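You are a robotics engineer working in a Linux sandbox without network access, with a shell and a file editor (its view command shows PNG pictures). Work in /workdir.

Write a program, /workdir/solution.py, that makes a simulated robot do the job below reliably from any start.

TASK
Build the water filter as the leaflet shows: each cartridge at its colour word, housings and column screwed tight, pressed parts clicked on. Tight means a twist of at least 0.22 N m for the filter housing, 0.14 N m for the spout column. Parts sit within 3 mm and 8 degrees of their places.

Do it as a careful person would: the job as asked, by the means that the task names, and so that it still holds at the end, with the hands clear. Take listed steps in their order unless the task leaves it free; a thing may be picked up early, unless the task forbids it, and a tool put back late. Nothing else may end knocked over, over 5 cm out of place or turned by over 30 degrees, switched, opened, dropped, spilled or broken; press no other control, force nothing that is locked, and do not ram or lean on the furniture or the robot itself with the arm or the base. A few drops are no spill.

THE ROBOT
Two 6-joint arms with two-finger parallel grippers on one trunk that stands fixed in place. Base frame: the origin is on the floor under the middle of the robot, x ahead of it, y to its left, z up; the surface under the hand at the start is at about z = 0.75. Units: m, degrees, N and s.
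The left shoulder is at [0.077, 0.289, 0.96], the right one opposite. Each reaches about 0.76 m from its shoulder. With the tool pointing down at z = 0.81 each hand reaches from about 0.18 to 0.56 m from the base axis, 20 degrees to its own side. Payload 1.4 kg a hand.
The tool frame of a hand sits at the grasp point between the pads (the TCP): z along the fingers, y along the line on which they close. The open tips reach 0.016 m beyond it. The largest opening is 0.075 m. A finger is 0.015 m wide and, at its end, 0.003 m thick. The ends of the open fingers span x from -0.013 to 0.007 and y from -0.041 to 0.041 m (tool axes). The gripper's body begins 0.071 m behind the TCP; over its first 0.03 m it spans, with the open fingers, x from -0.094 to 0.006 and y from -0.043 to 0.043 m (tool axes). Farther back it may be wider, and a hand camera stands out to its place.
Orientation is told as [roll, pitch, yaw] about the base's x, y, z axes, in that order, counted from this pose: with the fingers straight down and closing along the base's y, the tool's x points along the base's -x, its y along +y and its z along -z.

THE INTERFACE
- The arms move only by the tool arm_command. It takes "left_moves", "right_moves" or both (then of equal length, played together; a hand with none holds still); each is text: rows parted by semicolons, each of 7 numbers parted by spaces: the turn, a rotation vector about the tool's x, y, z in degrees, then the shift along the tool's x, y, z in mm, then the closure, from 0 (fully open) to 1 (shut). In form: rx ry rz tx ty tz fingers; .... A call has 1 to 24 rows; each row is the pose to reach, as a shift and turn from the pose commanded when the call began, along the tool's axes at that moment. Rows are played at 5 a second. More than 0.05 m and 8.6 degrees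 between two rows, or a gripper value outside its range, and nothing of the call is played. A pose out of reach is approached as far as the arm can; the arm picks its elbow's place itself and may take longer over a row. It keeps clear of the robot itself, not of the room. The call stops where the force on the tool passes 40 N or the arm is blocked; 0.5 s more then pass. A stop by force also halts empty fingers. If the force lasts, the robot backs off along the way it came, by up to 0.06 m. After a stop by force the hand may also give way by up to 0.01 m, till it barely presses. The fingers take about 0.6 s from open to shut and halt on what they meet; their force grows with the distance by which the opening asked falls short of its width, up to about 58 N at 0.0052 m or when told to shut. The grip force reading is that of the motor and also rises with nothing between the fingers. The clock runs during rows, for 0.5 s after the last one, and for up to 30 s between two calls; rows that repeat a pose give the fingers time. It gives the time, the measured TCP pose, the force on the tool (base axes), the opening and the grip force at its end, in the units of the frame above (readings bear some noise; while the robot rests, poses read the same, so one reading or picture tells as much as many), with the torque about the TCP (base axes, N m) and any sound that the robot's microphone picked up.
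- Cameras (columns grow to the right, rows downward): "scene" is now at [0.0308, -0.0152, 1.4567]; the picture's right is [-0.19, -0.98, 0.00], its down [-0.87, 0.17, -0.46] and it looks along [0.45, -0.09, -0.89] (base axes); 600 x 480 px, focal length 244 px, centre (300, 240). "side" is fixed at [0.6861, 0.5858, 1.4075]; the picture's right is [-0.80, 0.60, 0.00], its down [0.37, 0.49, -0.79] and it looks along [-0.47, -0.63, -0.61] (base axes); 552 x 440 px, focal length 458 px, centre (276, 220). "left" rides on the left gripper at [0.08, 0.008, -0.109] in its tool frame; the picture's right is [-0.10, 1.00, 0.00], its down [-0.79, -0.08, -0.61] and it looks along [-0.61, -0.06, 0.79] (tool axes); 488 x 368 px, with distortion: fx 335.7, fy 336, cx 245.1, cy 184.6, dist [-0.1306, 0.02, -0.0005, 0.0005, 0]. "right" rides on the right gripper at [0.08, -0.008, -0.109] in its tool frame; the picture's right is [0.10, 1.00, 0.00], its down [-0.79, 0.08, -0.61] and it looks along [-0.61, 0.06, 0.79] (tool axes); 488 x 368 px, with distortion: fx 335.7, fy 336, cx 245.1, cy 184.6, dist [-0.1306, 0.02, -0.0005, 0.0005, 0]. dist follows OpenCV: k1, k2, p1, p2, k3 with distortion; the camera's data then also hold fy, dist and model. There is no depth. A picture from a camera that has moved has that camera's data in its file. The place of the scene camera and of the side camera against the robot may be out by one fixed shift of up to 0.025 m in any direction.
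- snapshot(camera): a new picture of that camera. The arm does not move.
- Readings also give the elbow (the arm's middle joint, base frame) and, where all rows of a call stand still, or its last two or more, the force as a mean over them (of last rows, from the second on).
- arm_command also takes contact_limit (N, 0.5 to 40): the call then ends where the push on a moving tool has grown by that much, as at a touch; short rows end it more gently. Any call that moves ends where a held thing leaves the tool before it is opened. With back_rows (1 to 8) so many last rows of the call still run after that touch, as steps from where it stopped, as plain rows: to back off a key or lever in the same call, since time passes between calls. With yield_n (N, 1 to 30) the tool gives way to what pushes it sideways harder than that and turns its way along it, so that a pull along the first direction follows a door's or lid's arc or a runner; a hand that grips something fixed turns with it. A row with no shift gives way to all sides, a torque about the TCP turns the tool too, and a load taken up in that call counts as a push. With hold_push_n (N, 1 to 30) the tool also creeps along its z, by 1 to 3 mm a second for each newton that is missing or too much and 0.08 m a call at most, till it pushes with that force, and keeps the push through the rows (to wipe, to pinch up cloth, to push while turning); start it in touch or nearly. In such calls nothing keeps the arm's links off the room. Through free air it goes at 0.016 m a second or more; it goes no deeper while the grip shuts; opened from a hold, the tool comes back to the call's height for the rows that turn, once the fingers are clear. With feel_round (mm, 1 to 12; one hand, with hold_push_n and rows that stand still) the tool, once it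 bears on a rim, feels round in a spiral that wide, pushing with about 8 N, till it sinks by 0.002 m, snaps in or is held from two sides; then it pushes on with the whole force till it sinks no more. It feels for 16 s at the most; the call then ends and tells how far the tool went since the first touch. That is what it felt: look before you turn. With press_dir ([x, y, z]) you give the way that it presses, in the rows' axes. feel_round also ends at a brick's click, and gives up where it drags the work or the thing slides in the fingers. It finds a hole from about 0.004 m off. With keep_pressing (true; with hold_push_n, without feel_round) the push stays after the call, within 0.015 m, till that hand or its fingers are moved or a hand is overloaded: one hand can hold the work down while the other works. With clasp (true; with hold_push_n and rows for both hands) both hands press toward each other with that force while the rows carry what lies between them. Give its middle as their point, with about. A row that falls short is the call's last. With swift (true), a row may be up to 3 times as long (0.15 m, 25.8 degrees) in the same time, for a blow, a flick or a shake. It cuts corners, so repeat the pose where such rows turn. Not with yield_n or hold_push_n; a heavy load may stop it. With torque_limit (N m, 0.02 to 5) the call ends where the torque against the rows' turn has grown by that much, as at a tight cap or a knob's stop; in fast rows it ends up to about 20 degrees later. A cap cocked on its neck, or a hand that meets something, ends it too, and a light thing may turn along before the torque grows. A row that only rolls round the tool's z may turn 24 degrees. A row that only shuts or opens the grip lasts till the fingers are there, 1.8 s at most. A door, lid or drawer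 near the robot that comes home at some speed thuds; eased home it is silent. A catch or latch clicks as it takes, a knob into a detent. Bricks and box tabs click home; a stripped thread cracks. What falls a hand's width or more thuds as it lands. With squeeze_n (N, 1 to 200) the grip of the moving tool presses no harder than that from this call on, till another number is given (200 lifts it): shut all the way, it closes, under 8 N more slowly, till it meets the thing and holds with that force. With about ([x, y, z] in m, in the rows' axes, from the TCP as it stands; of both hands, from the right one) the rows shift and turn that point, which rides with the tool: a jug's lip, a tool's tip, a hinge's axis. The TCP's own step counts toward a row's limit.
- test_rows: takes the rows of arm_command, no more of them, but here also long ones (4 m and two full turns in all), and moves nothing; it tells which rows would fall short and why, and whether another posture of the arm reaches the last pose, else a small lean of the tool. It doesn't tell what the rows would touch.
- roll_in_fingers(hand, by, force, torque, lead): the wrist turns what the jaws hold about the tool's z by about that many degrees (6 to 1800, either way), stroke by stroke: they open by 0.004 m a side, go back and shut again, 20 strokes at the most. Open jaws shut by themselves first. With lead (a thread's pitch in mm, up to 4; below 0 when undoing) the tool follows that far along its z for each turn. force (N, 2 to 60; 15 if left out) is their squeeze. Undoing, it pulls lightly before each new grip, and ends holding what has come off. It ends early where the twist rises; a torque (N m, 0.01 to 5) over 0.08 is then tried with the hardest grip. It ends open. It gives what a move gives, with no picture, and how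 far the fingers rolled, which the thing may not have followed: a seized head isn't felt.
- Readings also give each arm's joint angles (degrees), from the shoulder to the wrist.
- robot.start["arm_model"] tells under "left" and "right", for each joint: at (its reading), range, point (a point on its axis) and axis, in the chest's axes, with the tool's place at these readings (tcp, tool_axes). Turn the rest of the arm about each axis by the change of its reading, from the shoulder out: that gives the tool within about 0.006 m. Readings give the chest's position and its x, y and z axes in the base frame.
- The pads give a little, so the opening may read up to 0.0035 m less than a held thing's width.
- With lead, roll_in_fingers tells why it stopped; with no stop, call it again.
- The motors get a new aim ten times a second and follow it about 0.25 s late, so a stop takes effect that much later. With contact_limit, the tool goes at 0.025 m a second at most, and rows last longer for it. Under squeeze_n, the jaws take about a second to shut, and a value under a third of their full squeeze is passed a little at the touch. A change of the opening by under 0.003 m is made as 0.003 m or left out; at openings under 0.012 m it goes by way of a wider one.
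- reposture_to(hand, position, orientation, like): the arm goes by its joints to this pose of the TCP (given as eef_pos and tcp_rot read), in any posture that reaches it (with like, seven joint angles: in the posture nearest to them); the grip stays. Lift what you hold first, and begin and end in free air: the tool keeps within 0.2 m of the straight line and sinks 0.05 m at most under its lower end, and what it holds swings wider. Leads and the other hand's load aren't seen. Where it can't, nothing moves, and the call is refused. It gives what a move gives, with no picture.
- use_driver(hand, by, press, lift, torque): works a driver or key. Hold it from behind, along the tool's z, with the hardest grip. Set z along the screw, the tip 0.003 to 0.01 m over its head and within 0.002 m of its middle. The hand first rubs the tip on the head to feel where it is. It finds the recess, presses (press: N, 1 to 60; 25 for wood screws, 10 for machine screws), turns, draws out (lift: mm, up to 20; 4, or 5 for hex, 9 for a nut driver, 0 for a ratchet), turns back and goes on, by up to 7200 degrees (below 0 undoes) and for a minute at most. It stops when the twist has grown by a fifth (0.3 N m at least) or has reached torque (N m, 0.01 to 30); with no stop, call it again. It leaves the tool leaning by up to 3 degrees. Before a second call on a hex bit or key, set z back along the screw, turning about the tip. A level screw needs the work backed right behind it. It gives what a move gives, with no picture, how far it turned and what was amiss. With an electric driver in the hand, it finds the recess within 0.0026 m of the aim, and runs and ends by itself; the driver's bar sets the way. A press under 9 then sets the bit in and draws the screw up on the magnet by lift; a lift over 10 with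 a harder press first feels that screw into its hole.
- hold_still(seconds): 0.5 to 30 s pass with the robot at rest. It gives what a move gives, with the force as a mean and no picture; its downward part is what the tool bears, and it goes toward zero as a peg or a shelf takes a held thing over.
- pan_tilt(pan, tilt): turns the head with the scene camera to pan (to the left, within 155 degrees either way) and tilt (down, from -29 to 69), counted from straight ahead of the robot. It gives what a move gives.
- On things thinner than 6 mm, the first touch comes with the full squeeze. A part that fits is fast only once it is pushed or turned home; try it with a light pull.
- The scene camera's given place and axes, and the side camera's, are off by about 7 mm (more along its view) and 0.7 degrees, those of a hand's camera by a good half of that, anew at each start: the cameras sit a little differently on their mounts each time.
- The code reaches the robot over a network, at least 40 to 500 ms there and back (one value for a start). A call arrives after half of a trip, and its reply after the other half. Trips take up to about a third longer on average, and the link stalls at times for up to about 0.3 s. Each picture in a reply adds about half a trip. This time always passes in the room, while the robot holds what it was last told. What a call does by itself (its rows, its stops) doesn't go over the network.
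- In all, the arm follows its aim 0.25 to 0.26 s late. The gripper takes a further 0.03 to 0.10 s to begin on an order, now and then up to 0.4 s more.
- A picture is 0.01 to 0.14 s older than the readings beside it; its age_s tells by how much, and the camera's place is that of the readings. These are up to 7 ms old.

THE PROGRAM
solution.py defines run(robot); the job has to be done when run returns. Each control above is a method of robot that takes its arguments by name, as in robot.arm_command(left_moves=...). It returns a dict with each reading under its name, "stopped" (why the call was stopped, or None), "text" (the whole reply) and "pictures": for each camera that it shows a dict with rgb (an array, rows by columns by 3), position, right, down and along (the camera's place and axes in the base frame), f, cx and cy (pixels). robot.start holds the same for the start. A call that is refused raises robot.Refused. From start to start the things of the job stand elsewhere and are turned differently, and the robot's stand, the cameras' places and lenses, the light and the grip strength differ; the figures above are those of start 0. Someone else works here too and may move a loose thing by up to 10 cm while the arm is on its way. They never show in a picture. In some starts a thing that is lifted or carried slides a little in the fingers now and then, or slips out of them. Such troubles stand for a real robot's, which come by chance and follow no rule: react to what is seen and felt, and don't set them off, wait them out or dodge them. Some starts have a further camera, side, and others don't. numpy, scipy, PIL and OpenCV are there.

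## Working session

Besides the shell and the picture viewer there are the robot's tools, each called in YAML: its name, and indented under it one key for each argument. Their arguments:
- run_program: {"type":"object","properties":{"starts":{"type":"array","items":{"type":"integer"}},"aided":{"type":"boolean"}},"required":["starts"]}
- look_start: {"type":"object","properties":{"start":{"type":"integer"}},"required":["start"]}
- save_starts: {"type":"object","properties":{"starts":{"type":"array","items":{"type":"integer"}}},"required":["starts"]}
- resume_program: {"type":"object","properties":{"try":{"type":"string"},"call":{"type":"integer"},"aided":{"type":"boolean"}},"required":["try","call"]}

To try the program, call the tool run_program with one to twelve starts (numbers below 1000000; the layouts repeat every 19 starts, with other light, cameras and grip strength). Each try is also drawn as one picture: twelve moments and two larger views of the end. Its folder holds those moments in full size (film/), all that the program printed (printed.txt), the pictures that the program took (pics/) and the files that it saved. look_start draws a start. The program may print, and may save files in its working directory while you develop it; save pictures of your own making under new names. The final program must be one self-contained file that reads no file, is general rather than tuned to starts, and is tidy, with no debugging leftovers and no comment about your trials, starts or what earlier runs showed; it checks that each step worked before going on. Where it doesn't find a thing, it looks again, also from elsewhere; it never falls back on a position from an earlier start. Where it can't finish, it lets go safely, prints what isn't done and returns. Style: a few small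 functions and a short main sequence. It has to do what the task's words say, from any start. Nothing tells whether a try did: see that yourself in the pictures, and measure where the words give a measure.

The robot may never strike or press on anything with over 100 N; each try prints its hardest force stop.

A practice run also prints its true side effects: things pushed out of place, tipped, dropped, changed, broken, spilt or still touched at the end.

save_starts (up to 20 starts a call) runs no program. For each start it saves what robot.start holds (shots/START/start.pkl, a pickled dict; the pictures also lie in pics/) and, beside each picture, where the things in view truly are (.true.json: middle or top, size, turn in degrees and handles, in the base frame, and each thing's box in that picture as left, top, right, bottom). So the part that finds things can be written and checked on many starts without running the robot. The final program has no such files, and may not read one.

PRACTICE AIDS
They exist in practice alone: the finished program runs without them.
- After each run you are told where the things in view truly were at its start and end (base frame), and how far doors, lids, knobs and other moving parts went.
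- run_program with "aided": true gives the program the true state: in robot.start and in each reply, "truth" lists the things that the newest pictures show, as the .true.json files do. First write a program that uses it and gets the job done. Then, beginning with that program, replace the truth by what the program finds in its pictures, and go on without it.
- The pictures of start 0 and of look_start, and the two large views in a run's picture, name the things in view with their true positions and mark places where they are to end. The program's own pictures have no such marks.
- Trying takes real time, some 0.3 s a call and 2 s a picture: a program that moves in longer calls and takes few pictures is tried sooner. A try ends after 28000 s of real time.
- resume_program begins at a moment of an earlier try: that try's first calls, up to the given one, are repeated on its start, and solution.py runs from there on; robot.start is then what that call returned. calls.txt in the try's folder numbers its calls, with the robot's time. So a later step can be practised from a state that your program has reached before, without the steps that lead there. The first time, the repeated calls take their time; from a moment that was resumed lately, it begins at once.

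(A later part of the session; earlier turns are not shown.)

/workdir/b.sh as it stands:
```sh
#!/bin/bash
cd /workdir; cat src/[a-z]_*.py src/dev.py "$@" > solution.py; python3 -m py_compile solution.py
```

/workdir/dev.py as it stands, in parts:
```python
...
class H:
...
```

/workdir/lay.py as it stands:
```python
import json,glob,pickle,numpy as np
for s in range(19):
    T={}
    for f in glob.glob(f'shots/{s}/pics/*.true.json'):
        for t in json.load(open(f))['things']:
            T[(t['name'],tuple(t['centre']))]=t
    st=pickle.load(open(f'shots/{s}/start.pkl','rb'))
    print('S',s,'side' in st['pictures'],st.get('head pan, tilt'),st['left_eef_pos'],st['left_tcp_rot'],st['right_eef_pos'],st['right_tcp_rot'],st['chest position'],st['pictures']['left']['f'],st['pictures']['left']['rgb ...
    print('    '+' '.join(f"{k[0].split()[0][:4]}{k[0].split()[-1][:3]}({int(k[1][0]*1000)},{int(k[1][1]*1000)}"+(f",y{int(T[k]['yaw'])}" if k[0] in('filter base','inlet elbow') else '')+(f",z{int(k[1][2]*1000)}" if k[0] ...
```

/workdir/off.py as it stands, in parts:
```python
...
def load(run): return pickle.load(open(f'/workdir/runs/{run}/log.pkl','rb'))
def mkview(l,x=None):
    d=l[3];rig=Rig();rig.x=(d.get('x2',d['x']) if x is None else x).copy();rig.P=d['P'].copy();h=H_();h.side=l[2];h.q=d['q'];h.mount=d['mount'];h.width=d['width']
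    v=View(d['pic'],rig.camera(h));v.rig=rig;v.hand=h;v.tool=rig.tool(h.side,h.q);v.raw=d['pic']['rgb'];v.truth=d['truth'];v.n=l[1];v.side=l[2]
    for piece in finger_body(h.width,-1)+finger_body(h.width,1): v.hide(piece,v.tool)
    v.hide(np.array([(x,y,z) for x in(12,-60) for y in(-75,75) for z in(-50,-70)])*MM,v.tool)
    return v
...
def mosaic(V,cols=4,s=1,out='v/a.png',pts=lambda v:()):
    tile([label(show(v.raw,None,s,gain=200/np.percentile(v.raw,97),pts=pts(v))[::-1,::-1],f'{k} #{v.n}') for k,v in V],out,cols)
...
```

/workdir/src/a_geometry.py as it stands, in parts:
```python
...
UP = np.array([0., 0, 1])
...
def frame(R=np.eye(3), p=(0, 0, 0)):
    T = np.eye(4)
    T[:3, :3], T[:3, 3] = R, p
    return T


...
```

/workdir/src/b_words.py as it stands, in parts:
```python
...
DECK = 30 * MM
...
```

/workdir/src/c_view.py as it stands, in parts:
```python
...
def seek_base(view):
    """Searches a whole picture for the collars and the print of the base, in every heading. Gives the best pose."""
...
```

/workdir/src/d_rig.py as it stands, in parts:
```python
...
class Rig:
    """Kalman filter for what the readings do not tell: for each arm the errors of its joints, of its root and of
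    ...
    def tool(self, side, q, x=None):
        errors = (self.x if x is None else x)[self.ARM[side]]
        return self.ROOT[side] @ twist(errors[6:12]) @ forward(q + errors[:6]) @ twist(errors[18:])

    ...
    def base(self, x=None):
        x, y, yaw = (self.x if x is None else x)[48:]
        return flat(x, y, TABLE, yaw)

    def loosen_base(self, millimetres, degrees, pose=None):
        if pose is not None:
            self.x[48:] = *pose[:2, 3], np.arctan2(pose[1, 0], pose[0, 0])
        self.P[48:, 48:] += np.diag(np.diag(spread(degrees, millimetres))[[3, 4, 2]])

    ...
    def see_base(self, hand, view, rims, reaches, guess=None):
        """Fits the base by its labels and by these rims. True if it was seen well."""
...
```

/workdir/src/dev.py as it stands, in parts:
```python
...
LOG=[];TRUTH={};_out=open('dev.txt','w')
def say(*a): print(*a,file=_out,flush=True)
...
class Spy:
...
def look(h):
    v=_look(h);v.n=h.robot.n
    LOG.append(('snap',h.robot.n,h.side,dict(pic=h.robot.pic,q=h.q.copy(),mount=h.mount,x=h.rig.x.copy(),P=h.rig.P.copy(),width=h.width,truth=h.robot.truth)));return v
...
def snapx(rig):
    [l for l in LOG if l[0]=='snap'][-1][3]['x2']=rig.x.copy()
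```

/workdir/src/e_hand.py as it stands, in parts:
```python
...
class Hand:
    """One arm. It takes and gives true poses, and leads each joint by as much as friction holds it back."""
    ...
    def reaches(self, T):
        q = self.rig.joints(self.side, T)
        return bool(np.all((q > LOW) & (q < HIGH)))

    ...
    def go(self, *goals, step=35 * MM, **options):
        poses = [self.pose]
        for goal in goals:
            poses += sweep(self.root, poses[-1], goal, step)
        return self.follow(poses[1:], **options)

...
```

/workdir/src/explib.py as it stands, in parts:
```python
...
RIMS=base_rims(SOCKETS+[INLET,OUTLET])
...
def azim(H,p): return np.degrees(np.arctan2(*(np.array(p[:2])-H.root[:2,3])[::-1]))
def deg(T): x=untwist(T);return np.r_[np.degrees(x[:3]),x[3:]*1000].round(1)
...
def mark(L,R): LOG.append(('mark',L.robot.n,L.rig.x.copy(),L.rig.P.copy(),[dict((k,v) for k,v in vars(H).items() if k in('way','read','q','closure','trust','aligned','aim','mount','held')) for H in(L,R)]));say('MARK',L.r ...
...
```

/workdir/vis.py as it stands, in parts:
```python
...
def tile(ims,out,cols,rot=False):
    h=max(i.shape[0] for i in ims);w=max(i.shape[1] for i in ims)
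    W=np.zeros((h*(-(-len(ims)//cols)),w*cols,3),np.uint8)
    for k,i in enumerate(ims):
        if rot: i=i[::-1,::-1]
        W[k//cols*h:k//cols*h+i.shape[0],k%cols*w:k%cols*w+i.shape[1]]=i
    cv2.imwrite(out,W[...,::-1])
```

```bash
cd /workdir; python3 lay.py; ls runs; ls shots; cat shots/4/pics/*scene*.true.json | head -c 3000
```

```text
S 0 True [-11.2, 62.9] [0.3214, 0.0993, 0.9799] [-1.1, -0.9, -0.1] [0.2944, -0.1566, 0.9985] [0.5, 0.0, 0.0] [0.0001, -0.0, 0.9599] 335.7 (368, 488, 3)
    carbcar(300,115) cartcap(205,115) cartcap(205,205) cartcap(205,295) filtbas(350,-90,y-90,z776) filthou(400,115) filthou(425,299) filthou(519,199) flowlim(308,-281) houssea(384,-475,t12) houssea(384,-273,t8) houssea(411,-383) inleelb(220,-345,y-91) minecar(300,295) sedicar(300,205) spoucol(304,-325)
S 1 True None [0.2832, 0.4344, 1.0081] [0.4, 0.1, 0.0] [0.2411, -0.4888, 1.0042] [-0.6, -0.2, -0.3] [0.0001, -0.0, 0.9598] 335.7 (368, 488, 3)
    carbcar(493,63) cartcap(392,239) cartcap(395,149) cartcap(398,59) filtbas(550,-140,y-90,z776) filthou(590,157) filthou(593,67) filthou(609,269) flowlim(486,-336) houssea(586,-528) houssea(590,-348) houssea(664,-197) inleelb(397,-399,y-91) inlestr(391,-334) minecar(486,243) sedicar(490,153)
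S 2 True None [0.2921, 0.4171, 0.9769] [0.8, 0.5, 0.1] [0.3417, -0.1988, 0.9789] [0.8, -0.5, 0.1] [-0.0001, -0.0, 0.9601] 335.7 (368, 488, 3)
    carbcar(450,65) cartcap(355,65) cartcap(355,155) cartcap(355,245) filtbas(500,-140,y-90,z776) filthou(527,238) filthou(550,65) filthou(658,180) flowlim(450,-335) houssea(545,-550,t10) houssea(555,-435) houssea(555,-345) inleelb(363,-400,y-90) inlestr(355,-335) minecar(450,245) sedicar(450,155)
S 3 True None [0.3169, 0.1155, 0.9791] [0.2, -0.9, 0.0] [0.3405, -0.2014, 0.9791] [1.0, -0.7, -0.1] [-0.0002, -0.0, 0.96] 335.7 (368, 488, 3)
    carbcar(410,126) cartcap(315,133) cartcap(322,223) cartcap(328,313) filtbas(450,-90,y-90,z776) filthou(510,119) filthou(516,209) filthou(523,299) flowlim(400,-285) houssea(505,-385) houssea(505,-295) houssea(518,-474) inleelb(313,-350,y-90) inlestr(305,-285) minecar(423,306) sedicar(400,254)
S 4 True None [0.3049, 0.1392, 0.979] [-0.2, -0.6, -0.2] [0.3017, -0.1404, 0.9789] [0.8, 0.0, 0.2] [0.0, 0.0, 0.9598] 335.7 (368, 488, 3)
    carbcar(400,165) cartcap(305,165) cartcap(305,255) cartcap(305,345) filtbas(450,-40,y-90,z776) filthou(500,165) filthou(500,255) filthou(623,341) flowlim(400,-235) houssea(505,-425) houssea(505,-335) houssea(505,-245) inleelb(313,-300,y-90) inlestr(305,-235) minecar(400,345) sedicar(390,289)
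S 5 True None [0.2911, 0.1656, 1.0088] [0.9, 0.1, -0.2] [0.265, -0.058, 1.0153] [0.7, -0.1, 0.7] [-0.0001, -0.0001, 0.9599] 335.7 (368, 488, 3)
    carbcar(296,213) cartcap(201,218) cartcap(205,308) cartcap(210,398) filtbas(387,-32,y3,z776) filthou(395,208) filthou(400,298) filthou(428,479) flowlim(300,-185) houssea(378,-204,t8) houssea(405,-375) houssea(405,-285) inleelb(213,-250,y-90) minecar(305,393) sedicar(300,303) spoucol(269,-251)
S 6 True [-21.4, 60.0] [0.3031, 0.3875, 0.9767] [0.8, 1.1, 0.3] [0.3527, -0.3007, 0.9787] [0.5, -0.5, 0.7] [-0.0, -0.0001, 0.9599] 335.7 (368, 488, 3)
    carbcar(400,15) cartcap(305,15) cartcap(305,105) cartcap(305,195) filtbas(450,-190,y-90,z776) filthou(489,184) filthou(500,15) filthou(617,101) flowlim(384,-384) houssea(463,-371,t8) houssea(489,-596) houssea(489,-484) inleelb(297,-450,y-90) inlestr(289,-385) minecar(400,195) sedicar(400,105)
S 7 True None [0.2876, 0.4227, 0.9753] [0.9, 0.7, 0.3] [0.2293, -0.5006, 0.9773] [-0.5, 0.4, -0.2] [-0.0, 0.0, 0.9599] 335.7 (368, 488, 3)
    carbcar(484,74) cartcap(389,83) cartcap(398,172) cartcap(406,262) filtbas(552,-147,y-89,z776) filthou(583,64) filthou(592,222) filthou(712,237) flowlim(500,-335) houssea(605,-435) houssea(623,-350,t12) houssea(645,-523,t2) inleelb(413,-400,y-90) inlestr(405,-335) minecar(501,253) sedicar(492,163)
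S 8 True None [0.279, 0.4363, 0.9756] [0.7, 0.8, 0.2] [0.3238, -0.2219, 0.979] [0.6, 0.4, 0.0] [-0.0, 0.0001, 0.9599] 335.7 (368, 488, 3)
    carbcar(450,115) cartcap(355,115) cartcap(355,205) cartcap(355,295) filtbas(511,-94,y-87,z776) filthou(529,266) filthou(550,115) filthou(675,263) flowlim(450,-285) houssea(555,-385) houssea(572,-488,t8) houssea(589,-303,t1) inleelb(363,-350,y-90) inlestr(355,-285) minecar(450,295) sedicar(417,236)
S 9 True None [0.2515, 0.4769, 0.9763] [0.5, 0.1, 0.3] [0.2732, -0.4455, 0.9761] [-0.3, 0.1, -0.2] [-0.0, 0.0001, 0.96] 335.7 (368, 488, 3)
    carbcar(450,215) cartcap(355,215) cartcap(355,305) cartcap(355,395) filtbas(500,10,y-90,z776) filthou(550,215) filthou(550,305) filthou(703,366) flowlim(450,-185) houssea(509,-184,t8) houssea(555,-285) houssea(583,-379,t1) inleelb(363,-250,y-90) inlestr(355,-185) minecar(450,395) sedicar(442,338)
S 10 True None [0.2928, 0.4171, 0.9763] [0.9, 0.5, 0.3] [0.3102, -0.2439, 0.9791] [0.7, -0.4, 0.1] [0.0001, 0.0001, 0.9599] 335.7 (368, 488, 3)
    carbcar(368,80) cartcap(274,89) cartcap(283,179) cartcap(292,268) filtbas(450,-140,y-90,z776) filthou(468,70) filthou(477,159) filthou(605,211) flowlim(398,-337) houssea(513,-413,t8) houssea(541,-323,t2) houssea(542,-528,t1) inleelb(314,-405,y-87) inlestr(303,-341) minecar(387,259) sedicar(378,169)
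S 11 True [-5.9, 65.9] [0.3012, 0.1505, 0.9788] [0.0, -0.9, -0.2] [0.311, -0.3036, 0.9799] [-0.6, -1.7, 0.0] [-0.0001, -0.0, 0.9599] 335.7 (368, 488, 3)
    carbcar(266,162) cartcap(171,165) cartcap(173,255) cartcap(175,344) filtbas(350,-40,y-90,z776) filthou(366,160) filthou(368,250) filthou(487,331) flowlim(300,-235) houssea(405,-335) houssea(425,-246,t1) houssea(438,-418,t1) inleelb(213,-300,y-90) inlestr(205,-235) minecar(270,342) sedicar(268,252)
S 12 True [3.0, 59.5] [0.294, 0.1581, 0.9794] [-0.8, -0.2, 0.0] [0.3106, -0.1175, 0.9785] [0.5, 0.3, 0.2] [-0.0, 0.0001, 0.9601] 335.7 (368, 488, 3)
    carbcar(425,160) cartcap(329,250) cartcap(329,340) cartcap(330,160) filtbas(455,-44,y-90,z776) filthou(461,484) filthou(524,251) filthou(525,161) flowlim(400,-235) houssea(461,-219,t11) houssea(480,-428,t12) houssea(521,-334) inleelb(313,-300,y-90) inlestr(305,-235) minecar(424,340) sedicar(424,250)
S 13 True None [0.2754, 0.4431, 0.9764] [-0.2, 0.9, 0.1] [0.2467, -0.4788, 0.9772] [0.0, 0.2, -0.3] [-0.0001, 0.0001, 0.96] 335.7 (368, 488, 3)
    carbcar(500,115) cartcap(405,115) cartcap(405,205) cartcap(405,295) filtbas(550,-90,y-90,z776) filthou(600,115) filthou(706,204) filthou(743,346) flowlim(485,-282) houssea(552,-286,t8) houssea(556,-471,t11) houssea(589,-382) inleelb(397,-346,y-90) inlestr(390,-281) minecar(500,295) sedicar(500,205)
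S 14 True None [0.2548, 0.4701, 0.9769] [0.0, 0.3, 0.1] [0.2703, -0.455, 0.9768] [-0.6, 0.6, -0.2] [-0.0002, 0.0001, 0.9598] 335.7 (368, 488, 3)
    carbcar(450,165) cartcap(355,165) cartcap(355,255) cartcap(355,345) filtbas(500,-40,y-90,z776) filthou(544,462) filthou(550,165) filthou(550,255) flowlim(450,-235) houssea(534,-444,t8) houssea(566,-281,t8) houssea(619,-135) inleelb(363,-300,y-90) inlestr(355,-235) minecar(450,345) sedicar(450,255)
S 15 True None [0.2994, 0.1471, 0.9789] [-0.8, -0.3, -0.2] [0.2975, -0.1506, 0.9786] [0.8, -0.1, 0.0] [-0.0, -0.0, 0.96] 335.7 (368, 488, 3)
    carbcar(353,165) cartcap(251,341) cartcap(254,251) cartcap(258,161) filtbas(400,-40,y-90,z776) filthou(421,355) filthou(449,259) filthou(453,169) flowlim(316,-231) houssea(421,-238) houssea(425,-328) houssea(428,-418) inleelb(231,-299,y-88) inlestr(221,-235) minecar(345,345) sedicar(349,255)
S 16 True None [0.2669, 0.4531, 0.9758] [0.8, 0.5, 0.3] [0.3088, -0.13, 0.98] [1.4, -1.0, 0.3] [0.0002, -0.0, 0.96] 335.7 (368, 488, 3)
    carbcar(483,248) cartcap(300,159) cartcap(390,156) cartcap(480,153) filtbas(462,-44,y-88,z776) filthou(307,354) filthou(487,348) filthou(625,292) flowlim(400,-235) houssea(474,-431,t10) houssea(495,-332) houssea(505,-245) inleelb(313,-300,y-90) inlestr(305,-235) minecar(303,254) sedicar(393,251)
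S 17 True None [0.2527, 0.4751, 0.9769] [0.1, -0.1, 0.2] [0.3035, -0.1394, 0.9789] [1.0, -0.4, 0.2] [-0.0002, -0.0001, 0.96] 335.7 (368, 488, 3)
    carbcar(400,165) cartcap(305,165) cartcap(305,255) cartcap(305,345) filtbas(450,-40,y-90,z776) filthou(486,316) filthou(500,165) filthou(592,348) flowlim(400,-235) houssea(478,-381,t13) houssea(497,-216,t12) houssea(562,-132) inleelb(313,-300,y-90) inlestr(305,-235) minecar(400,345) sedicar(400,255)
S 18 True None [0.2889, 0.4198, 0.9772] [0.0, 0.3, 0.3] [0.3443, -0.1991, 0.9786] [-0.4, -0.8, 0.0] [-0.0001, 0.0, 0.96] 335.7 (368, 488, 3)
    carbcar(428,62) cartcap(330,240) cartcap(331,150) cartcap(333,60) filtbas(500,-140,y-90,z776) filthou(506,244) filthou(526,153) filthou(528,63) flowlim(427,-335) houssea(512,-529,t13) houssea(565,-355,t1) houssea(611,-219) inleelb(339,-399,y-91) inlestr(332,-334) minecar(425,242) sedicar(426,152)
002_start5
003_start0
004_start0
005_start0
005_start15
005_start4
006_start4
007_start4
008_start4
009_start4
010_start4
011_start4
012_start4
013_start4
014_start4
015_start11
016_start4
017_start4
018_start4
0
1
10
11
12
13
14
15
16
17
18
2
3
4
5
6
7
8
9
{"time_s": 0.0, "things": [{"name": "filter base", "centre": [0.45, -0.04, 0.776], "size": [0.25, 0.126, 0.051], "yaw": -90.0, "tilt": 0, "foot_top_z": [0.75, 0.801], "box": [287, 241, 431, 316]}, {"name": "housing seal", "centre": [0.505, -0.245, 0.763], "size": [0.056, 0.056, 0.004], "yaw": -90.0, "tilt": 0, "foot_top_z": [0.761, 0.765], "box": [376, 241, 401, 251]}, {"name": "sediment cartridge", "centre": [0.39, 0.289, 0.808], "size": [0.038, 0.038, 0.108], "yaw": -13.0, "tilt": 0, "foot_top_z": [0.754, 0.862], "box": [251, 275, 289, 384]}, {"name": "cartridge cap", "centre": [0.305, 0.345, 0.761], "size": [0.024, 0.024, 0.014], "yaw": -90.0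, "tilt": 0, "foot_top_z": [0.754, 0.768], "box": [299, 402, 326, 429]}, {"name": "housing seal", "centre": [0.505, -0.335, 0.763], "size": [0.056, 0.056, 0.004], "yaw": -90.0, "tilt": 0, "foot_top_z": [0.761, 0.765], "box": [391, 232, 420, 241]}, {"name": "carbon cartridge", "centre": [0.4, 0.165, 0.808], "size": [0.038, 0.038, 0.108], "yaw": -90.0, "tilt": 0, "foot_top_z": [0.754, 0.862], "box": [306, 248, 340, 341]}, {"name": "cartridge cap", "centre": [0.305, 0.255, 0.761], "size": [0.024, 0.024, 0.014], "yaw": -90.0, "tilt": 0, "foot_top_z": [0.754, 0.768], "box": [346, 366, 370, 389]}, {"name": "housing seal", "centre": [0.505, -0.425, 0.763], "size": [0.056, 0.056, 0.004], "yaw": -90.0, "tilt": 0, "foot_top_z": [0.761, 0.765], "box": [409, 224, 426, 232]}, {"name": "mineral cartridge", "centre": [0.4, 0.345, 0.808], "size": [0.038, 0.038, 0.108], "yaw": -90.0, "tilt": 0, "foot_top_z": [0.754, 0.862], "box": [207, 288, 249, 404]}, {"name": "cartridge cap", "centre": [0.305, 0.165, 0.761], "size": [0.024, 0.024, 0.014], "yaw": -90.0, "tilt": 0, "foot_top_z": [0.754, 0.768], "box": [384, 338, 405, 357]}, {"name": "inlet strainer", "centre": [0.305, -0.235, 0.764], "size": [0.013, 0.013, 0.02], "yaw": -90.0, "tilt": 0, "foot_top_z": [0.754, 0.774], "box": [490, 257, 499, 270]}, {"name": "flow limiter", "centre": [0.4, -0.235, 0.764], "size": [0.013, 0.013, 0.02], "yaw": -90.0, "tilt": 0, "foot_top_z": [0.754, 0.774], "box": [435, 249, 443, 262]}, {"name": "filter housing", "centre": [0.623, 0.341, 0.816], "size": [0.054, 0.054, 0.133], "yaw": 94.0, "tilt": 0, "foot_top_z": [0.75, 0.883], "box": [48, 233, 105, 356]}, {"name": "filter housing", "centre": [0.5, 0.255, 0.82], "size": [0.054, 0.054, 0.133], "yaw": -90.0, "tilt": 0, "foot_top_z": [0.754, 0.887], "box": [184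, 229, 232, 351]}, {"name": "filter housing", "centre": [0.5, 0.165, 0.82], "size": [0.054, 0.054, 0.133], "yaw": -90.0, "tilt": 0, "foot_top_z": [0.754, 0.887], "box": [233, 216, 276, 326]}, {"name": "inlet elbow", "centre": [0.313, -0.3, 0.772], "size": [0.029, 0.043, 0.037], "yaw": -90.0, "tilt": 0, "foot_top_z": [0.754, 0.791], "box": [487, 237, 514, 262]}]}
```

View /workdir/start0/pics/000_scene.png

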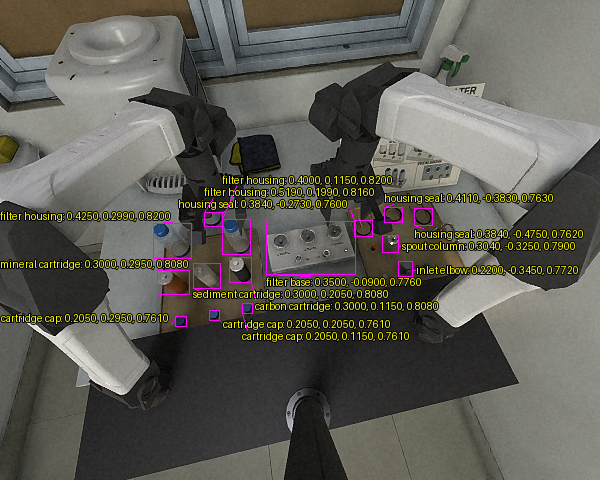

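```bash
cd /workdir; cat > src/exp14.py <<'EOF'
SURVEY=((.44,.05,20,-90),(.34,.05,10,-60),(.28,.15,20,60),(.28,.25,20,60),(.44,.25,20,90),(.44,.25,30,0),(.44,.35,30,0),(.34,.35,20,90),(.28,.35,20,-60),(.24,.45,10,-30))
def gaze(point,height,pitch,yaw):
    T=tool(point,pitch,yaw);eye=T[:3,:3]@[.08,0,-.109];ray=T[:3,:3]@[-.35,0,.937]
    return frame(p=-eye+ray*(height-eye[2]*-1)/ray[2])@T
def main(robot):
    robot=Spy(robot);rig=Rig();L,R=(Hand(robot,rig,s) for s in('left','right'))
    for H,sg in((L,1),(R,-1)): H.go(tool([.26,sg*.42,1.],10,sg*20))
    found=False
    for H,sg in((L,1),(R,-1)):
        cal=False
        for x,y,p,yaw in SURVEY:
            H.go(tool([x,sg*y,.955],p,sg*yaw));v=H.look();LOG[-1][3]['tag']='survey'
            if cal: say('  opp',rig.see_base(H,v,RIMS,(8,4,2)));snapx(rig);continue
            if not found:
                t=time.time();sc,B=seek_base(v);say(H.side,H.aligned,'seek',sc,B[:2,3],time.time()-t)
            else: B=rig.base()
            for pit,dy in((10,0),(10,-50),(30,0),(5,50),(40,-30),(20,35),(25,-60)):
                yaw=azim(H,B[:3,3])+dy*-sg;T=gaze(B[:3,3]+UP*DECK,.15,pit,yaw)
                if not H.reaches(T): say('unreach');continue
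                H.go(T);v=H.look();LOG[-1][3]['tag']='cal'
                if not cal:
                    sc,B=seek_base(v);say(' seek',sc,B[:2,3])
                    if not found: rig.loosen_base(30,10,B)
                    cal=rig.see_base(H,v,RIMS,(12,5,3,2),B);say(' first',cal,rig.x[48:]);found|=cal;snapx(rig)
                    if not cal: break
                else:
                    pre=inv(H.pose)@rig.base();ok=rig.see_base(H,v,RIMS,(10,4,2));snapx(rig);say(' ',pit,dy,ok,deg(pre@inv(inv(H.pose)@rig.base())),T[:3,3])
                B=rig.base()
        H.go(tool([.26,sg*.42,1.],10,sg*20))
    say(rig.x[48:],rig.words);mark(L,R)
EOF
./b.sh src/explib.py src/exp14.py
```

```text
(no output)
```

run_program:
  starts: [1,5,13,16]
  aided: true

```text
start 1: the program ran to its end; ended at 246 s after 76 calls; force stops 0; side effects: none; picture: runs/019_start1/film.png
truly, at the start (base frame, m): filter base middle [0.55, -0.14, 0.776], turned -90.0 degrees; housing seal middle [0.59, -0.348, 0.763], turned -91.0 degrees; sediment cartridge middle [0.49, 0.153, 0.808], turned -88.0 degrees; cartridge cap middle [0.392, 0.239, 0.761], turned -88.0 degrees; housing seal middle [0.664, -0.197, 0.752], turned 16.0 degrees; carbon cartridge middle [0.493, 0.063, 0.808], turned -88.0 degrees; cartridge cap middle [0.395, 0.149, 0.761], turned -88.0 degrees; housing seal middle [0.586, -0.528, 0.763], turned -91.0 degrees; mineral cartridge middle [0.486, 0.243, 0.808], turned -88.0 degrees; cartridge cap middle [0.398, 0.059, 0.761], turned -88.0 degrees; inlet strainer middle [0.391, -0.334, 0.764], turned -91.0 degrees; flow limiter middle [0.486, -0.336, 0.764], turned -91.0 degrees; filter housing middle [0.609, 0.269, 0.82], turned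 -164.0 degrees; filter housing middle [0.59, 0.157, 0.82], turned -88.0 degrees; filter housing middle [0.593, 0.067, 0.82], turned -88.0 degrees; inlet elbow middle [0.397, -0.399, 0.772], turned -91.0 degrees
truly, at the end (base frame, m): filter base middle [0.55, -0.14, 0.776], turned -90.0 degrees; housing seal middle [0.59, -0.348, 0.763], turned -91.0 degrees; sediment cartridge middle [0.49, 0.153, 0.808], turned -88.0 degrees; cartridge cap middle [0.392, 0.239, 0.761], turned -88.0 degrees; housing seal middle [0.664, -0.197, 0.752], turned 16.0 degrees; carbon cartridge middle [0.493, 0.063, 0.808], turned -88.0 degrees; cartridge cap middle [0.395, 0.149, 0.761], turned -88.0 degrees; housing seal middle [0.586, -0.528, 0.763], turned -91.0 degrees; mineral cartridge middle [0.486, 0.243, 0.808], turned -88.0 degrees; cartridge cap middle [0.398, 0.059, 0.761], turned -88.0 degrees; inlet strainer middle [0.391, -0.334, 0.764], turned -91.0 degrees; flow limiter middle [0.486, -0.336, 0.764], turned -91.0 degrees; filter housing middle [0.609, 0.269, 0.82], turned -164.0 degrees; filter housing middle [0.59, 0.157, 0.82], turned -88.0 degrees; filter housing middle [0.593, 0.067, 0.82], turned -88.0 degrees; inlet elbow middle [0.397, -0.399, 0.772], turned -91.0 degrees

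start 5: the program ran to its end; ended at 164 s after 74 calls; force stops 0; side effects: none; picture: runs/019_start5/film.png
truly, at the start (base frame, m): filter base middle [0.387, -0.032, 0.776], turned 3.0 degrees; housing seal middle [0.378, -0.204, 0.76], turned 30.0 degrees; sediment cartridge middle [0.3, 0.303, 0.808], turned -93.0 degrees; cartridge cap middle [0.21, 0.398, 0.761], turned -93.0 degrees; housing seal middle [0.405, -0.285, 0.763], turned -90.0 degrees; carbon cartridge middle [0.296, 0.213, 0.808], turned -93.0 degrees; cartridge cap middle [0.205, 0.308, 0.761], turned -93.0 degrees; housing seal middle [0.405, -0.375, 0.763], turned -90.0 degrees; mineral cartridge middle [0.305, 0.393, 0.808], turned -93.0 degrees; cartridge cap middle [0.201, 0.218, 0.761], turned -93.0 degrees; flow limiter middle [0.3, -0.185, 0.764], turned -90.0 degrees; filter housing middle [0.428, 0.479, 0.816], turned -66.0 degrees; filter housing middle [0.4, 0.298, 0.82], turned -93.0 degrees; filter housing middle [0.395, 0.208, 0.82], turned -93.0 degrees; inlet elbow middle [0.213, -0.25, 0.772], turned -90.0 degrees; spout column middle [0.269, -0.251, 0.79], turned -25.0 degrees
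truly, at the end (base frame, m): filter base middle [0.387, -0.032, 0.776], turned 3.0 degrees; housing seal middle [0.378, -0.204, 0.76], turned 30.0 degrees; sediment cartridge middle [0.3, 0.303, 0.808], turned -93.0 degrees; cartridge cap middle [0.21, 0.398, 0.761], turned -93.0 degrees; housing seal middle [0.405, -0.285, 0.763], turned -90.0 degrees; carbon cartridge middle [0.296, 0.213, 0.808], turned -93.0 degrees; cartridge cap middle [0.205, 0.308, 0.761], turned -93.0 degrees; housing seal middle [0.405, -0.375, 0.763], turned -90.0 degrees; mineral cartridge middle [0.305, 0.393, 0.808], turned -93.0 degrees; cartridge cap middle [0.201, 0.218, 0.761], turned -93.0 degrees; flow limiter middle [0.3, -0.185, 0.764], turned -90.0 degrees; filter housing middle [0.428, 0.479, 0.816], turned -66.0 degrees; filter housing middle [0.4, 0.298, 0.82], turned -93.0 degrees; filter housing middle [0.395, 0.208, 0.82], turned -93.0 degrees; inlet elbow middle [0.213, -0.25, 0.772], turned -90.0 degrees; spout column middle [0.269, -0.251, 0.79], turned -25.0 degrees

start 13: the program ran to its end; ended at 149 s after 62 calls; force stops 0; side effects: none; picture: runs/019_start13/film.png
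truly, at the start (base frame, m): filter base middle [0.55, -0.09, 0.776], turned -90.0 degrees; housing seal middle [0.552, -0.286, 0.76], turned -36.0 degrees; sediment cartridge middle [0.5, 0.205, 0.808], turned -90.0 degrees; cartridge cap middle [0.405, 0.295, 0.761], turned -90.0 degrees; housing seal middle [0.589, -0.382, 0.763], turned -90.0 degrees; carbon cartridge middle [0.5, 0.115, 0.808], turned -90.0 degrees; cartridge cap middle [0.405, 0.205, 0.761], turned -90.0 degrees; housing seal middle [0.556, -0.471, 0.762], turned 88.0 degrees; mineral cartridge middle [0.5, 0.295, 0.808], turned -90.0 degrees; cartridge cap middle [0.405, 0.115, 0.761], turned -90.0 degrees; inlet strainer middle [0.39, -0.281, 0.764], turned -90.0 degrees; flow limiter middle [0.485, -0.282, 0.764], turned -90.0 degrees; filter housing middle [0.743, 0.346, 0.816], turned 118.0 degrees; filter housing middle [0.706, 0.204, 0.816], turned 6.0 degrees; filter housing middle [0.6, 0.115, 0.82], turned -90.0 degrees; inlet elbow middle [0.397, -0.346, 0.772], turned -90.0 degrees
truly, at the end (base frame, m): filter base middle [0.55, -0.09, 0.776], turned -90.0 degrees; housing seal middle [0.552, -0.286, 0.76], turned -36.0 degrees; sediment cartridge middle [0.5, 0.205, 0.808], turned -90.0 degrees; cartridge cap middle [0.405, 0.295, 0.761], turned -90.0 degrees; housing seal middle [0.589, -0.382, 0.763], turned -90.0 degrees; carbon cartridge middle [0.5, 0.115, 0.808], turned -90.0 degrees; cartridge cap middle [0.405, 0.205, 0.761], turned -90.0 degrees; housing seal middle [0.556, -0.471, 0.762], turned 88.0 degrees; mineral cartridge middle [0.5, 0.295, 0.808], turned -90.0 degrees; cartridge cap middle [0.405, 0.115, 0.761], turned -90.0 degrees; inlet strainer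 middle [0.39, -0.281, 0.764], turned -90.0 degrees; flow limiter middle [0.485, -0.282, 0.764], turned -90.0 degrees; filter housing middle [0.743, 0.346, 0.816], turned 118.0 degrees; filter housing middle [0.706, 0.204, 0.816], turned 6.0 degrees; filter housing middle [0.6, 0.115, 0.82], turned -90.0 degrees; inlet elbow middle [0.397, -0.346, 0.772], turned -90.0 degrees

start 16: the program ran to its end; ended at 181 s after 72 calls; force stops 0; side effects: none; picture: runs/019_start16/film.png
truly, at the start (base frame, m): filter base middle [0.462, -0.044, 0.776], turned -88.0 degrees; housing seal middle [0.505, -0.245, 0.763], turned -90.0 degrees; sediment cartridge middle [0.393, 0.251, 0.808], turned -2.0 degrees; cartridge cap middle [0.3, 0.159, 0.761], turned -2.0 degrees; housing seal middle [0.495, -0.332, 0.763], turned 86.0 degrees; carbon cartridge middle [0.483, 0.248, 0.808], turned -2.0 degrees; cartridge cap middle [0.39, 0.156, 0.761], turned -2.0 degrees; housing seal middle [0.474, -0.431, 0.761], turned -176.0 degrees; mineral cartridge middle [0.303, 0.254, 0.808], turned -2.0 degrees; cartridge cap middle [0.48, 0.153, 0.761], turned -2.0 degrees; inlet strainer middle [0.305, -0.235, 0.764], turned -90.0 degrees; flow limiter middle [0.4, -0.235, 0.764], turned -90.0 degrees; filter housing middle [0.307, 0.354, 0.82], turned -2.0 degrees; filter housing middle [0.625, 0.292, 0.816], turned 99.0 degrees; filter housing middle [0.487, 0.348, 0.82], turned -2.0 degrees; inlet elbow middle [0.313, -0.3, 0.772], turned -90.0 degrees
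truly, at the end (base frame, m): filter base middle [0.462, -0.044, 0.776], turned -88.0 degrees; housing seal middle [0.505, -0.245, 0.763], turned -90.0 degrees; sediment cartridge middle [0.393, 0.251, 0.808], turned -2.0 degrees; cartridge cap middle [0.3, 0.159, 0.761], turned -2.0 degrees; housing seal middle [0.495, -0.332, 0.763], turned 86.0 degrees; carbon cartridge middle [0.483, 0.248, 0.808], turned -2.0 degrees; cartridge cap middle [0.39, 0.156, 0.761], turned -2.0 degrees; housing seal middle [0.474, -0.431, 0.761], turned -176.0 degrees; mineral cartridge middle [0.303, 0.254, 0.808], turned -2.0 degrees; cartridge cap middle [0.48, 0.153, 0.761], turned -2.0 degrees; inlet strainer middle [0.305, -0.235, 0.764], turned -90.0 degrees; flow limiter middle [0.4, -0.235, 0.764], turned -90.0 degrees; filter housing middle [0.307, 0.354, 0.82], turned -2.0 degrees; filter housing middle [0.625, 0.292, 0.816], turned 99.0 degrees; filter housing middle [0.487, 0.348, 0.82], turned -2.0 degrees; inlet elbow middle [0.313, -0.3, 0.772], turned -90.0 degrees
```

```bash
cd /workdir; for s in 1 13; do cat runs/019_start$s/dev.txt; done; grep -c . runs/019_start{5,16}/dev.txt; grep -E "seek|first" runs/019_start{5,16}/dev.txt; python3 -c "
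from off import *
S=[l for l in load('019_start13') if l[0]=='snap']
x=S[-1][3]['x']
V=[(k,mkview(l,x)) for k,l in enumerate(S)]
mosaic(V,6,.65,'v/a.png')
"
```

```text
left True seek 1.5003226 [ 0.49 -0.19] 2.8747448921203613
unreach
unreach
 seek 1.2225748 [ 0.49 -0.21]
 first False [ 0.49 -0.21  1.57]
left True seek 0.991845 [ 0.15 -0.15] 2.5851314067840576
 seek 1.1802201 [ 0.14 -0.22]
 first False [ 0.14 -0.22  1.57]
left True seek 0.89668685 [0.47 0.43] 2.7957940101623535
 seek 0.90172803 [0.48 0.52]
 first False [0.48 0.52 0.  ]
left True seek 1.3855205 [0.51 0.3 ] 2.875624418258667
 seek 0.88830256 [0.53 0.31]
 first False [0.53 0.31 0.  ]
left True seek 0.9982453 [0.49 0.27] 4.450508117675781
 seek 1.0593476 [0.57 0.28]
 first False [0.57 0.28 3.14]
left True seek 1.0739795 [0.58 0.3 ] 5.557718753814697
 seek 1.0256702 [0.61 0.29]
 first False [0.61 0.29 3.14]
left True seek 0.8013181 [0.88 0.23] 3.6942853927612305
unreach
unreach
unreach
unreach
unreach
unreach
unreach
left True seek 1.1847082 [0.39 0.51] 3.7872655391693115
 seek 1.0075636 [0.48 0.35]
 first False [0.48 0.35 0.  ]
left True seek 1.0406872 [0.18 0.11] 4.520469427108765
 seek 1.0707506 [0.29 0.06]
 first False [ 0.29  0.06 -1.57]
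left True seek 1.2804762 [0.3 0.3] 3.5368006229400635
 seek 1.2349436 [0.36 0.16]
 first False [ 0.36  0.16 -1.57]
right True seek 1.351767 [0.36 0.1 ] 4.152262449264526
 seek 1.090289 [ 0.49 -0.01]
 first False [ 0.49 -0.01 -3.05]
right True seek 1.8836286 [ 0.55 -0.14] 5.045882225036621
 seek 4.20939 [ 0.54 -0.14]
 first True [ 0.55 -0.14 -1.53]
unreach
  30 0 True [-0.8 -0.3  0.4 -0.5 -4.3 -1.9] [ 0.43 -0.18  0.93]
unreach
  40 -30 True [ 0.  -0.3  0.1 -0.  -0.8  0.5] [ 0.37 -0.1   0.93]
  20 35 True [ 0.3 -0.1 -0.  -0.2 -0.6 -0.7] [ 0.51 -0.2   0.93]
  25 -60 True [-0.  -0.   0.1  0.1 -0.1  1.3] [ 0.48 -0.07  0.93]
  opp True
  opp False
  opp False
  opp True
  opp True
  opp False
  opp True
  opp False
[ 0.56 -0.15 -1.59] [[6. 0. 0.]
 [0. 8. 0.]
 [0. 0. 8.]]
MARK 76
left True seek 1.8831918 [ 0.56 -0.12] 2.993147850036621
unreach
unreach
 seek 1.416154 [ 0.57 -0.12]
 first True [ 0.53 -0.09 -1.56]
unreach
  40 -30 True [-0.3  0.5  0.4  1.5 -0.6  2.3] [ 0.34 -0.06  0.93]
unreach
unreach
  opp True
  opp False
  opp False
  opp False
  opp False
  opp False
  opp False
  opp False
  opp False
 seek 4.244682 [ 0.55 -0.08]
 first True [ 0.53 -0.09 -1.57]
unreach
  30 0 True [ 0.5 -0.1  0.1 -0.3 -1.1 -1.1] [ 0.42 -0.14  0.93]
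unreach
  40 -30 True [-0.1  0.2 -0.2 -0.1 -0.2  0.6] [ 0.35 -0.07  0.93]
  20 35 True [ 0.2 -0.1  0.1  1.2 -0.6 -0.8] [ 0.49 -0.16  0.93]
  25 -60 True [ 0.1  0.1  0.1 -0.9 -0.   1.8] [ 0.45 -0.03  0.93]
  opp True
  opp True
  opp False
  opp False
  opp True
  opp True
  opp False
  opp False
  opp False
[ 0.53 -0.09 -1.57] [[ 9.  0.  0.]
 [ 0.  9.  0.]
 [ 0.  0. 10.]]
MARK 62
runs/019_start5/dev.txt:39
runs/019_start16/dev.txt:39
runs/019_start5/dev.txt:left True seek 3.8121922 [ 0.38 -0.02] 2.8380303382873535
runs/019_start5/dev.txt: seek 4.1447926 [ 0.39 -0.02]
runs/019_start5/dev.txt: first True [ 0.4  -0.04  0.07]
runs/019_start5/dev.txt: seek 4.083893 [ 0.39 -0.03]
runs/019_start5/dev.txt: first True [ 0.39 -0.04  0.04]
runs/019_start16/dev.txt:left True seek 4.016108 [ 0.45 -0.05] 2.9294273853302
runs/019_start16/dev.txt: seek 4.302267 [ 0.46 -0.04]
runs/019_start16/dev.txt: first True [ 0.46 -0.04 -1.49]
runs/019_start16/dev.txt: seek 2.9371014 [ 0.47 -0.02]
runs/019_start16/dev.txt: first True [ 0.45 -0.05 -1.55]
```

View /workdir/v/a.png

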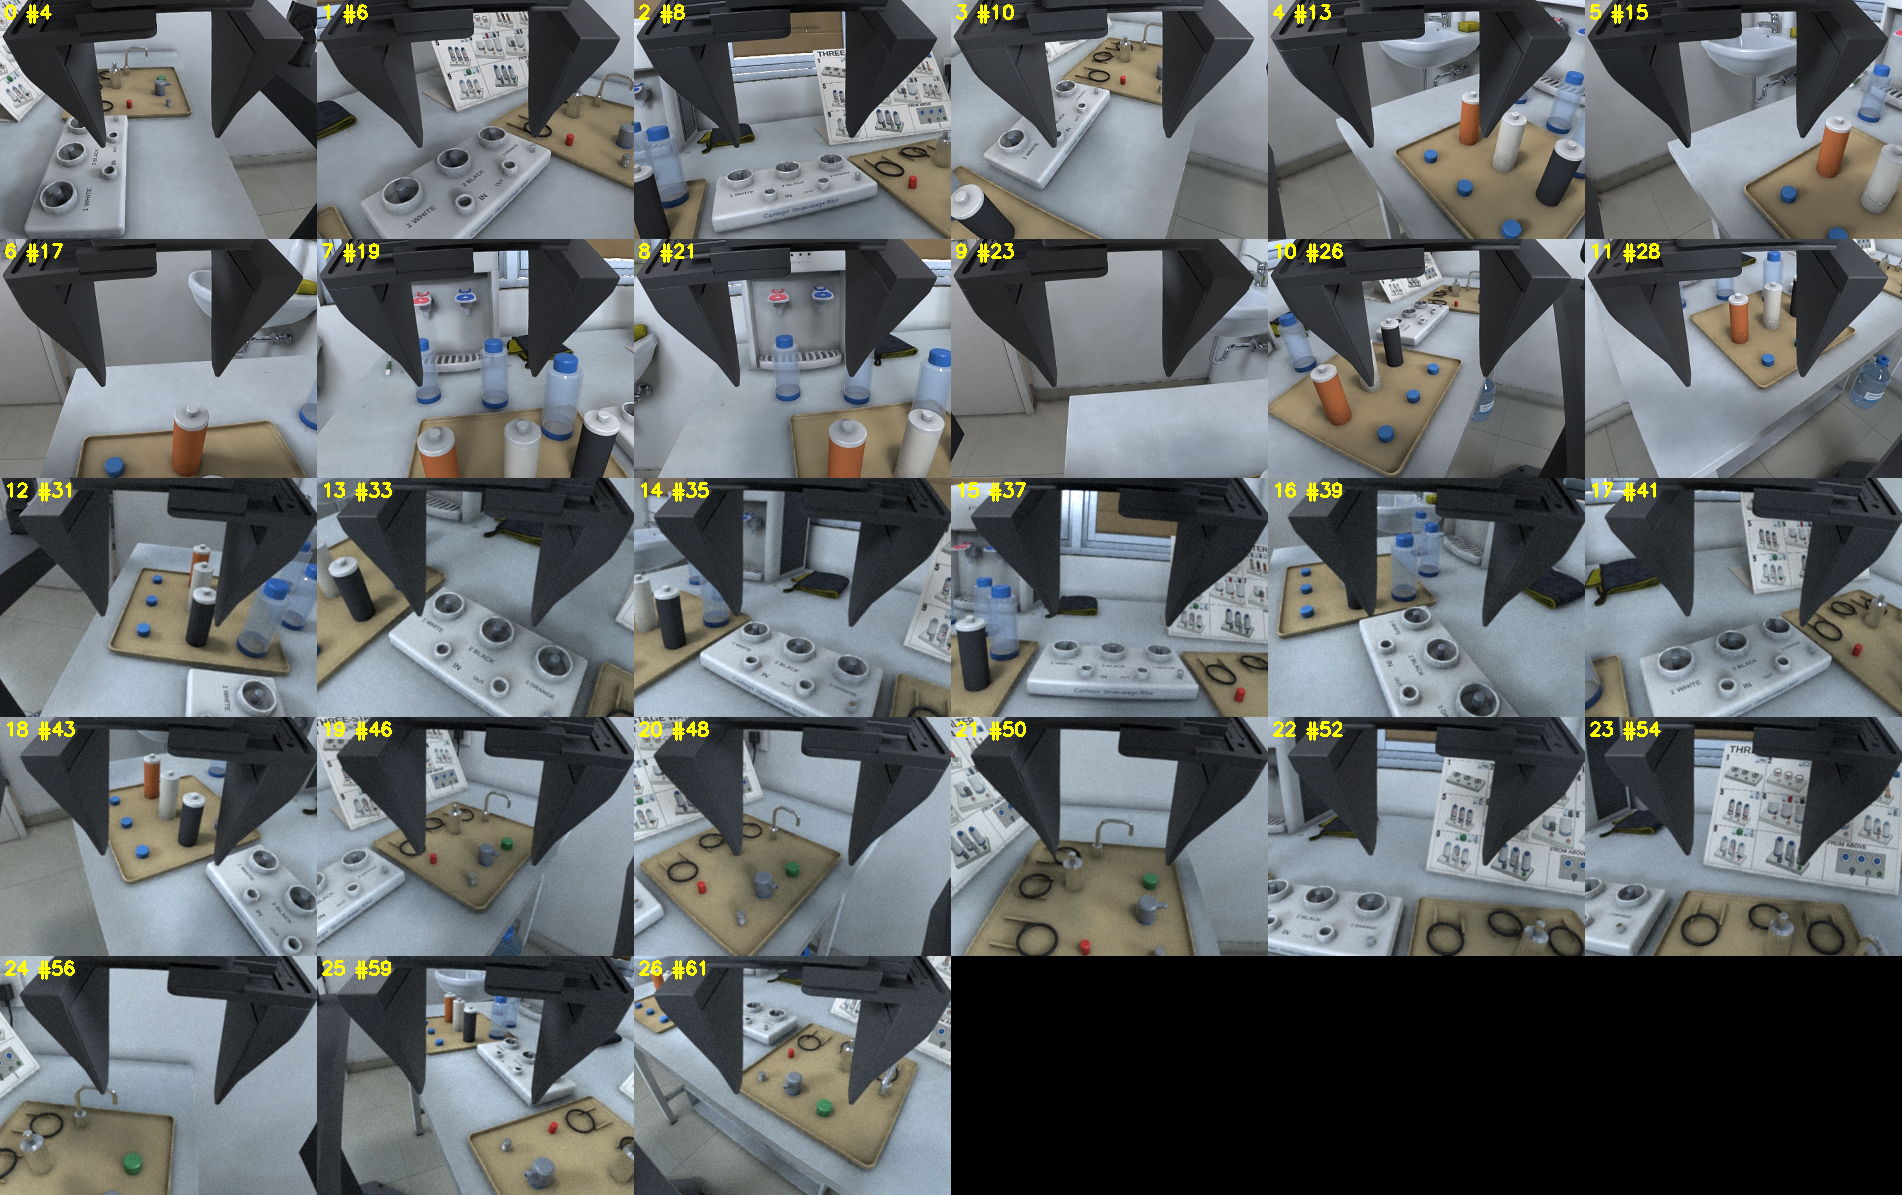

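```bash
cd /workdir; cat cov3.py | head -40; python3 -c "
from off import *
S=[l for l in load('019_start13') if l[0]=='snap']
ims=[]
for w in (.075,.04,0):
    S[0][3]['width']=w;v=mkview(S[0]);print(w,v.clear.mean());ims.append(np.dstack([v.clear*255]*3)[::-1,::-1])
tile(ims,'v/a.png',3)
for s in(1,5,13,16):
    m=[l for l in load(f'019_start{s}') if l[0]=='mark'][0];print(s,m[2][48:]*1000,np.sqrt(np.diag(m[3]))[48:]*1000,np.degrees(m[2][:6]),m[2][9:12]*1000,np.degrees(m[2][24:30]),m[2][33:36]*1000)
"
```

```text
from cov import *
C=[]
for x in(.24,.28,.34,.4,.46):
    for y in(.05,.15,.25,.35,.45):
        for p in(-10,0,10,20,30):
            for yaw in(-90,-60,-30,0,30,60,90):
                T=tool([x,y,.955],p,yaw);cam=(T@H['left'].mount)[:3,3]
                if H['left'].reaches(T) and norm(cam[:2]-H['left'].root[:2,3])>.14 and abs(rig.joints('left',T)[5])<rad(100) and rig.joints('left',T)[2]>rad(-52):
                    d=norm(P-cam,axis=2);c=cover('left',T)*np.minimum((.42/d)**2,1);C.append((x,y,p,yaw,c))
def mirror(c):
    m=np.zeros_like(c);m[:,9:]=c[:,:8:-1];return m
print(Y[0,9],Y[0,-1])
need=((X>.155)&(X<.76)&(abs(Y)<.56))*np.where(X>.62,.5,1);n=0*X;sel=[]
for k in range(10):
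    c=max(C,key=lambda c:(need*(1-.3**(n+c[4]+mirror(c[4])))).sum());n+=c[4]+mirror(c[4]);sel.append(c)
for it in range(2):
  for k in range(10):
    n-=sel[k][4]+mirror(sel[k][4]);c=sel[k]=max(C,key=lambda c:(need*(1-.3**(n+c[4]+mirror(c[4])))).sum());n+=c[4]+mirror(c[4])
print([c[:4] for c in sel]);print('\n'.join(''.join(str(int(min(9,c+.5))) for c in row[::-2]) for row in n[::-3]))
0.075 0.595737927655025
0.04 0.6070808089807556
0 0.6240366625089094
1 [  558.96  -146.89 -1589.26] [ 5.75 10.11 17.82] [-0. -0. -0. -0. -0. -0.] [-0. -0. -0.] [-0.66  0.9  -0.12 -2.09 -0.56  2.98] [-0.    0.    2.42]
5 [390.94 -39.81  37.52] [3.64 4.57 8.81] [-0.34  0.5   0.49 -3.27 -1.53  0.97] [-3.29  1.64  1.56] [-0.89  0.42  0.47  0.55  1.18  1.35] [ 3.29 -1.64  1.01]
13 [  534.85   -89.14 -1572.43] [ 3.68  5.87 10.15] [ 0.23  0.08  1.2   3.11 -0.94  0.99] [ 5.26 -1.06  0.42] [ 0.73  0.94  0.24  1.19 -1.87 -2.48] [-5.26  1.06  2.63]
16 [  448.66   -51.89 -1573.3 ] [3.63 4.96 8.96] [-1.52  1.24 -0.39 -0.56  0.91  2.76] [-2.09  1.58  0.69] [-1.27  0.7   0.84  4.12 -0.04  5.24] [ 2.09 -1.58  0.51]
```

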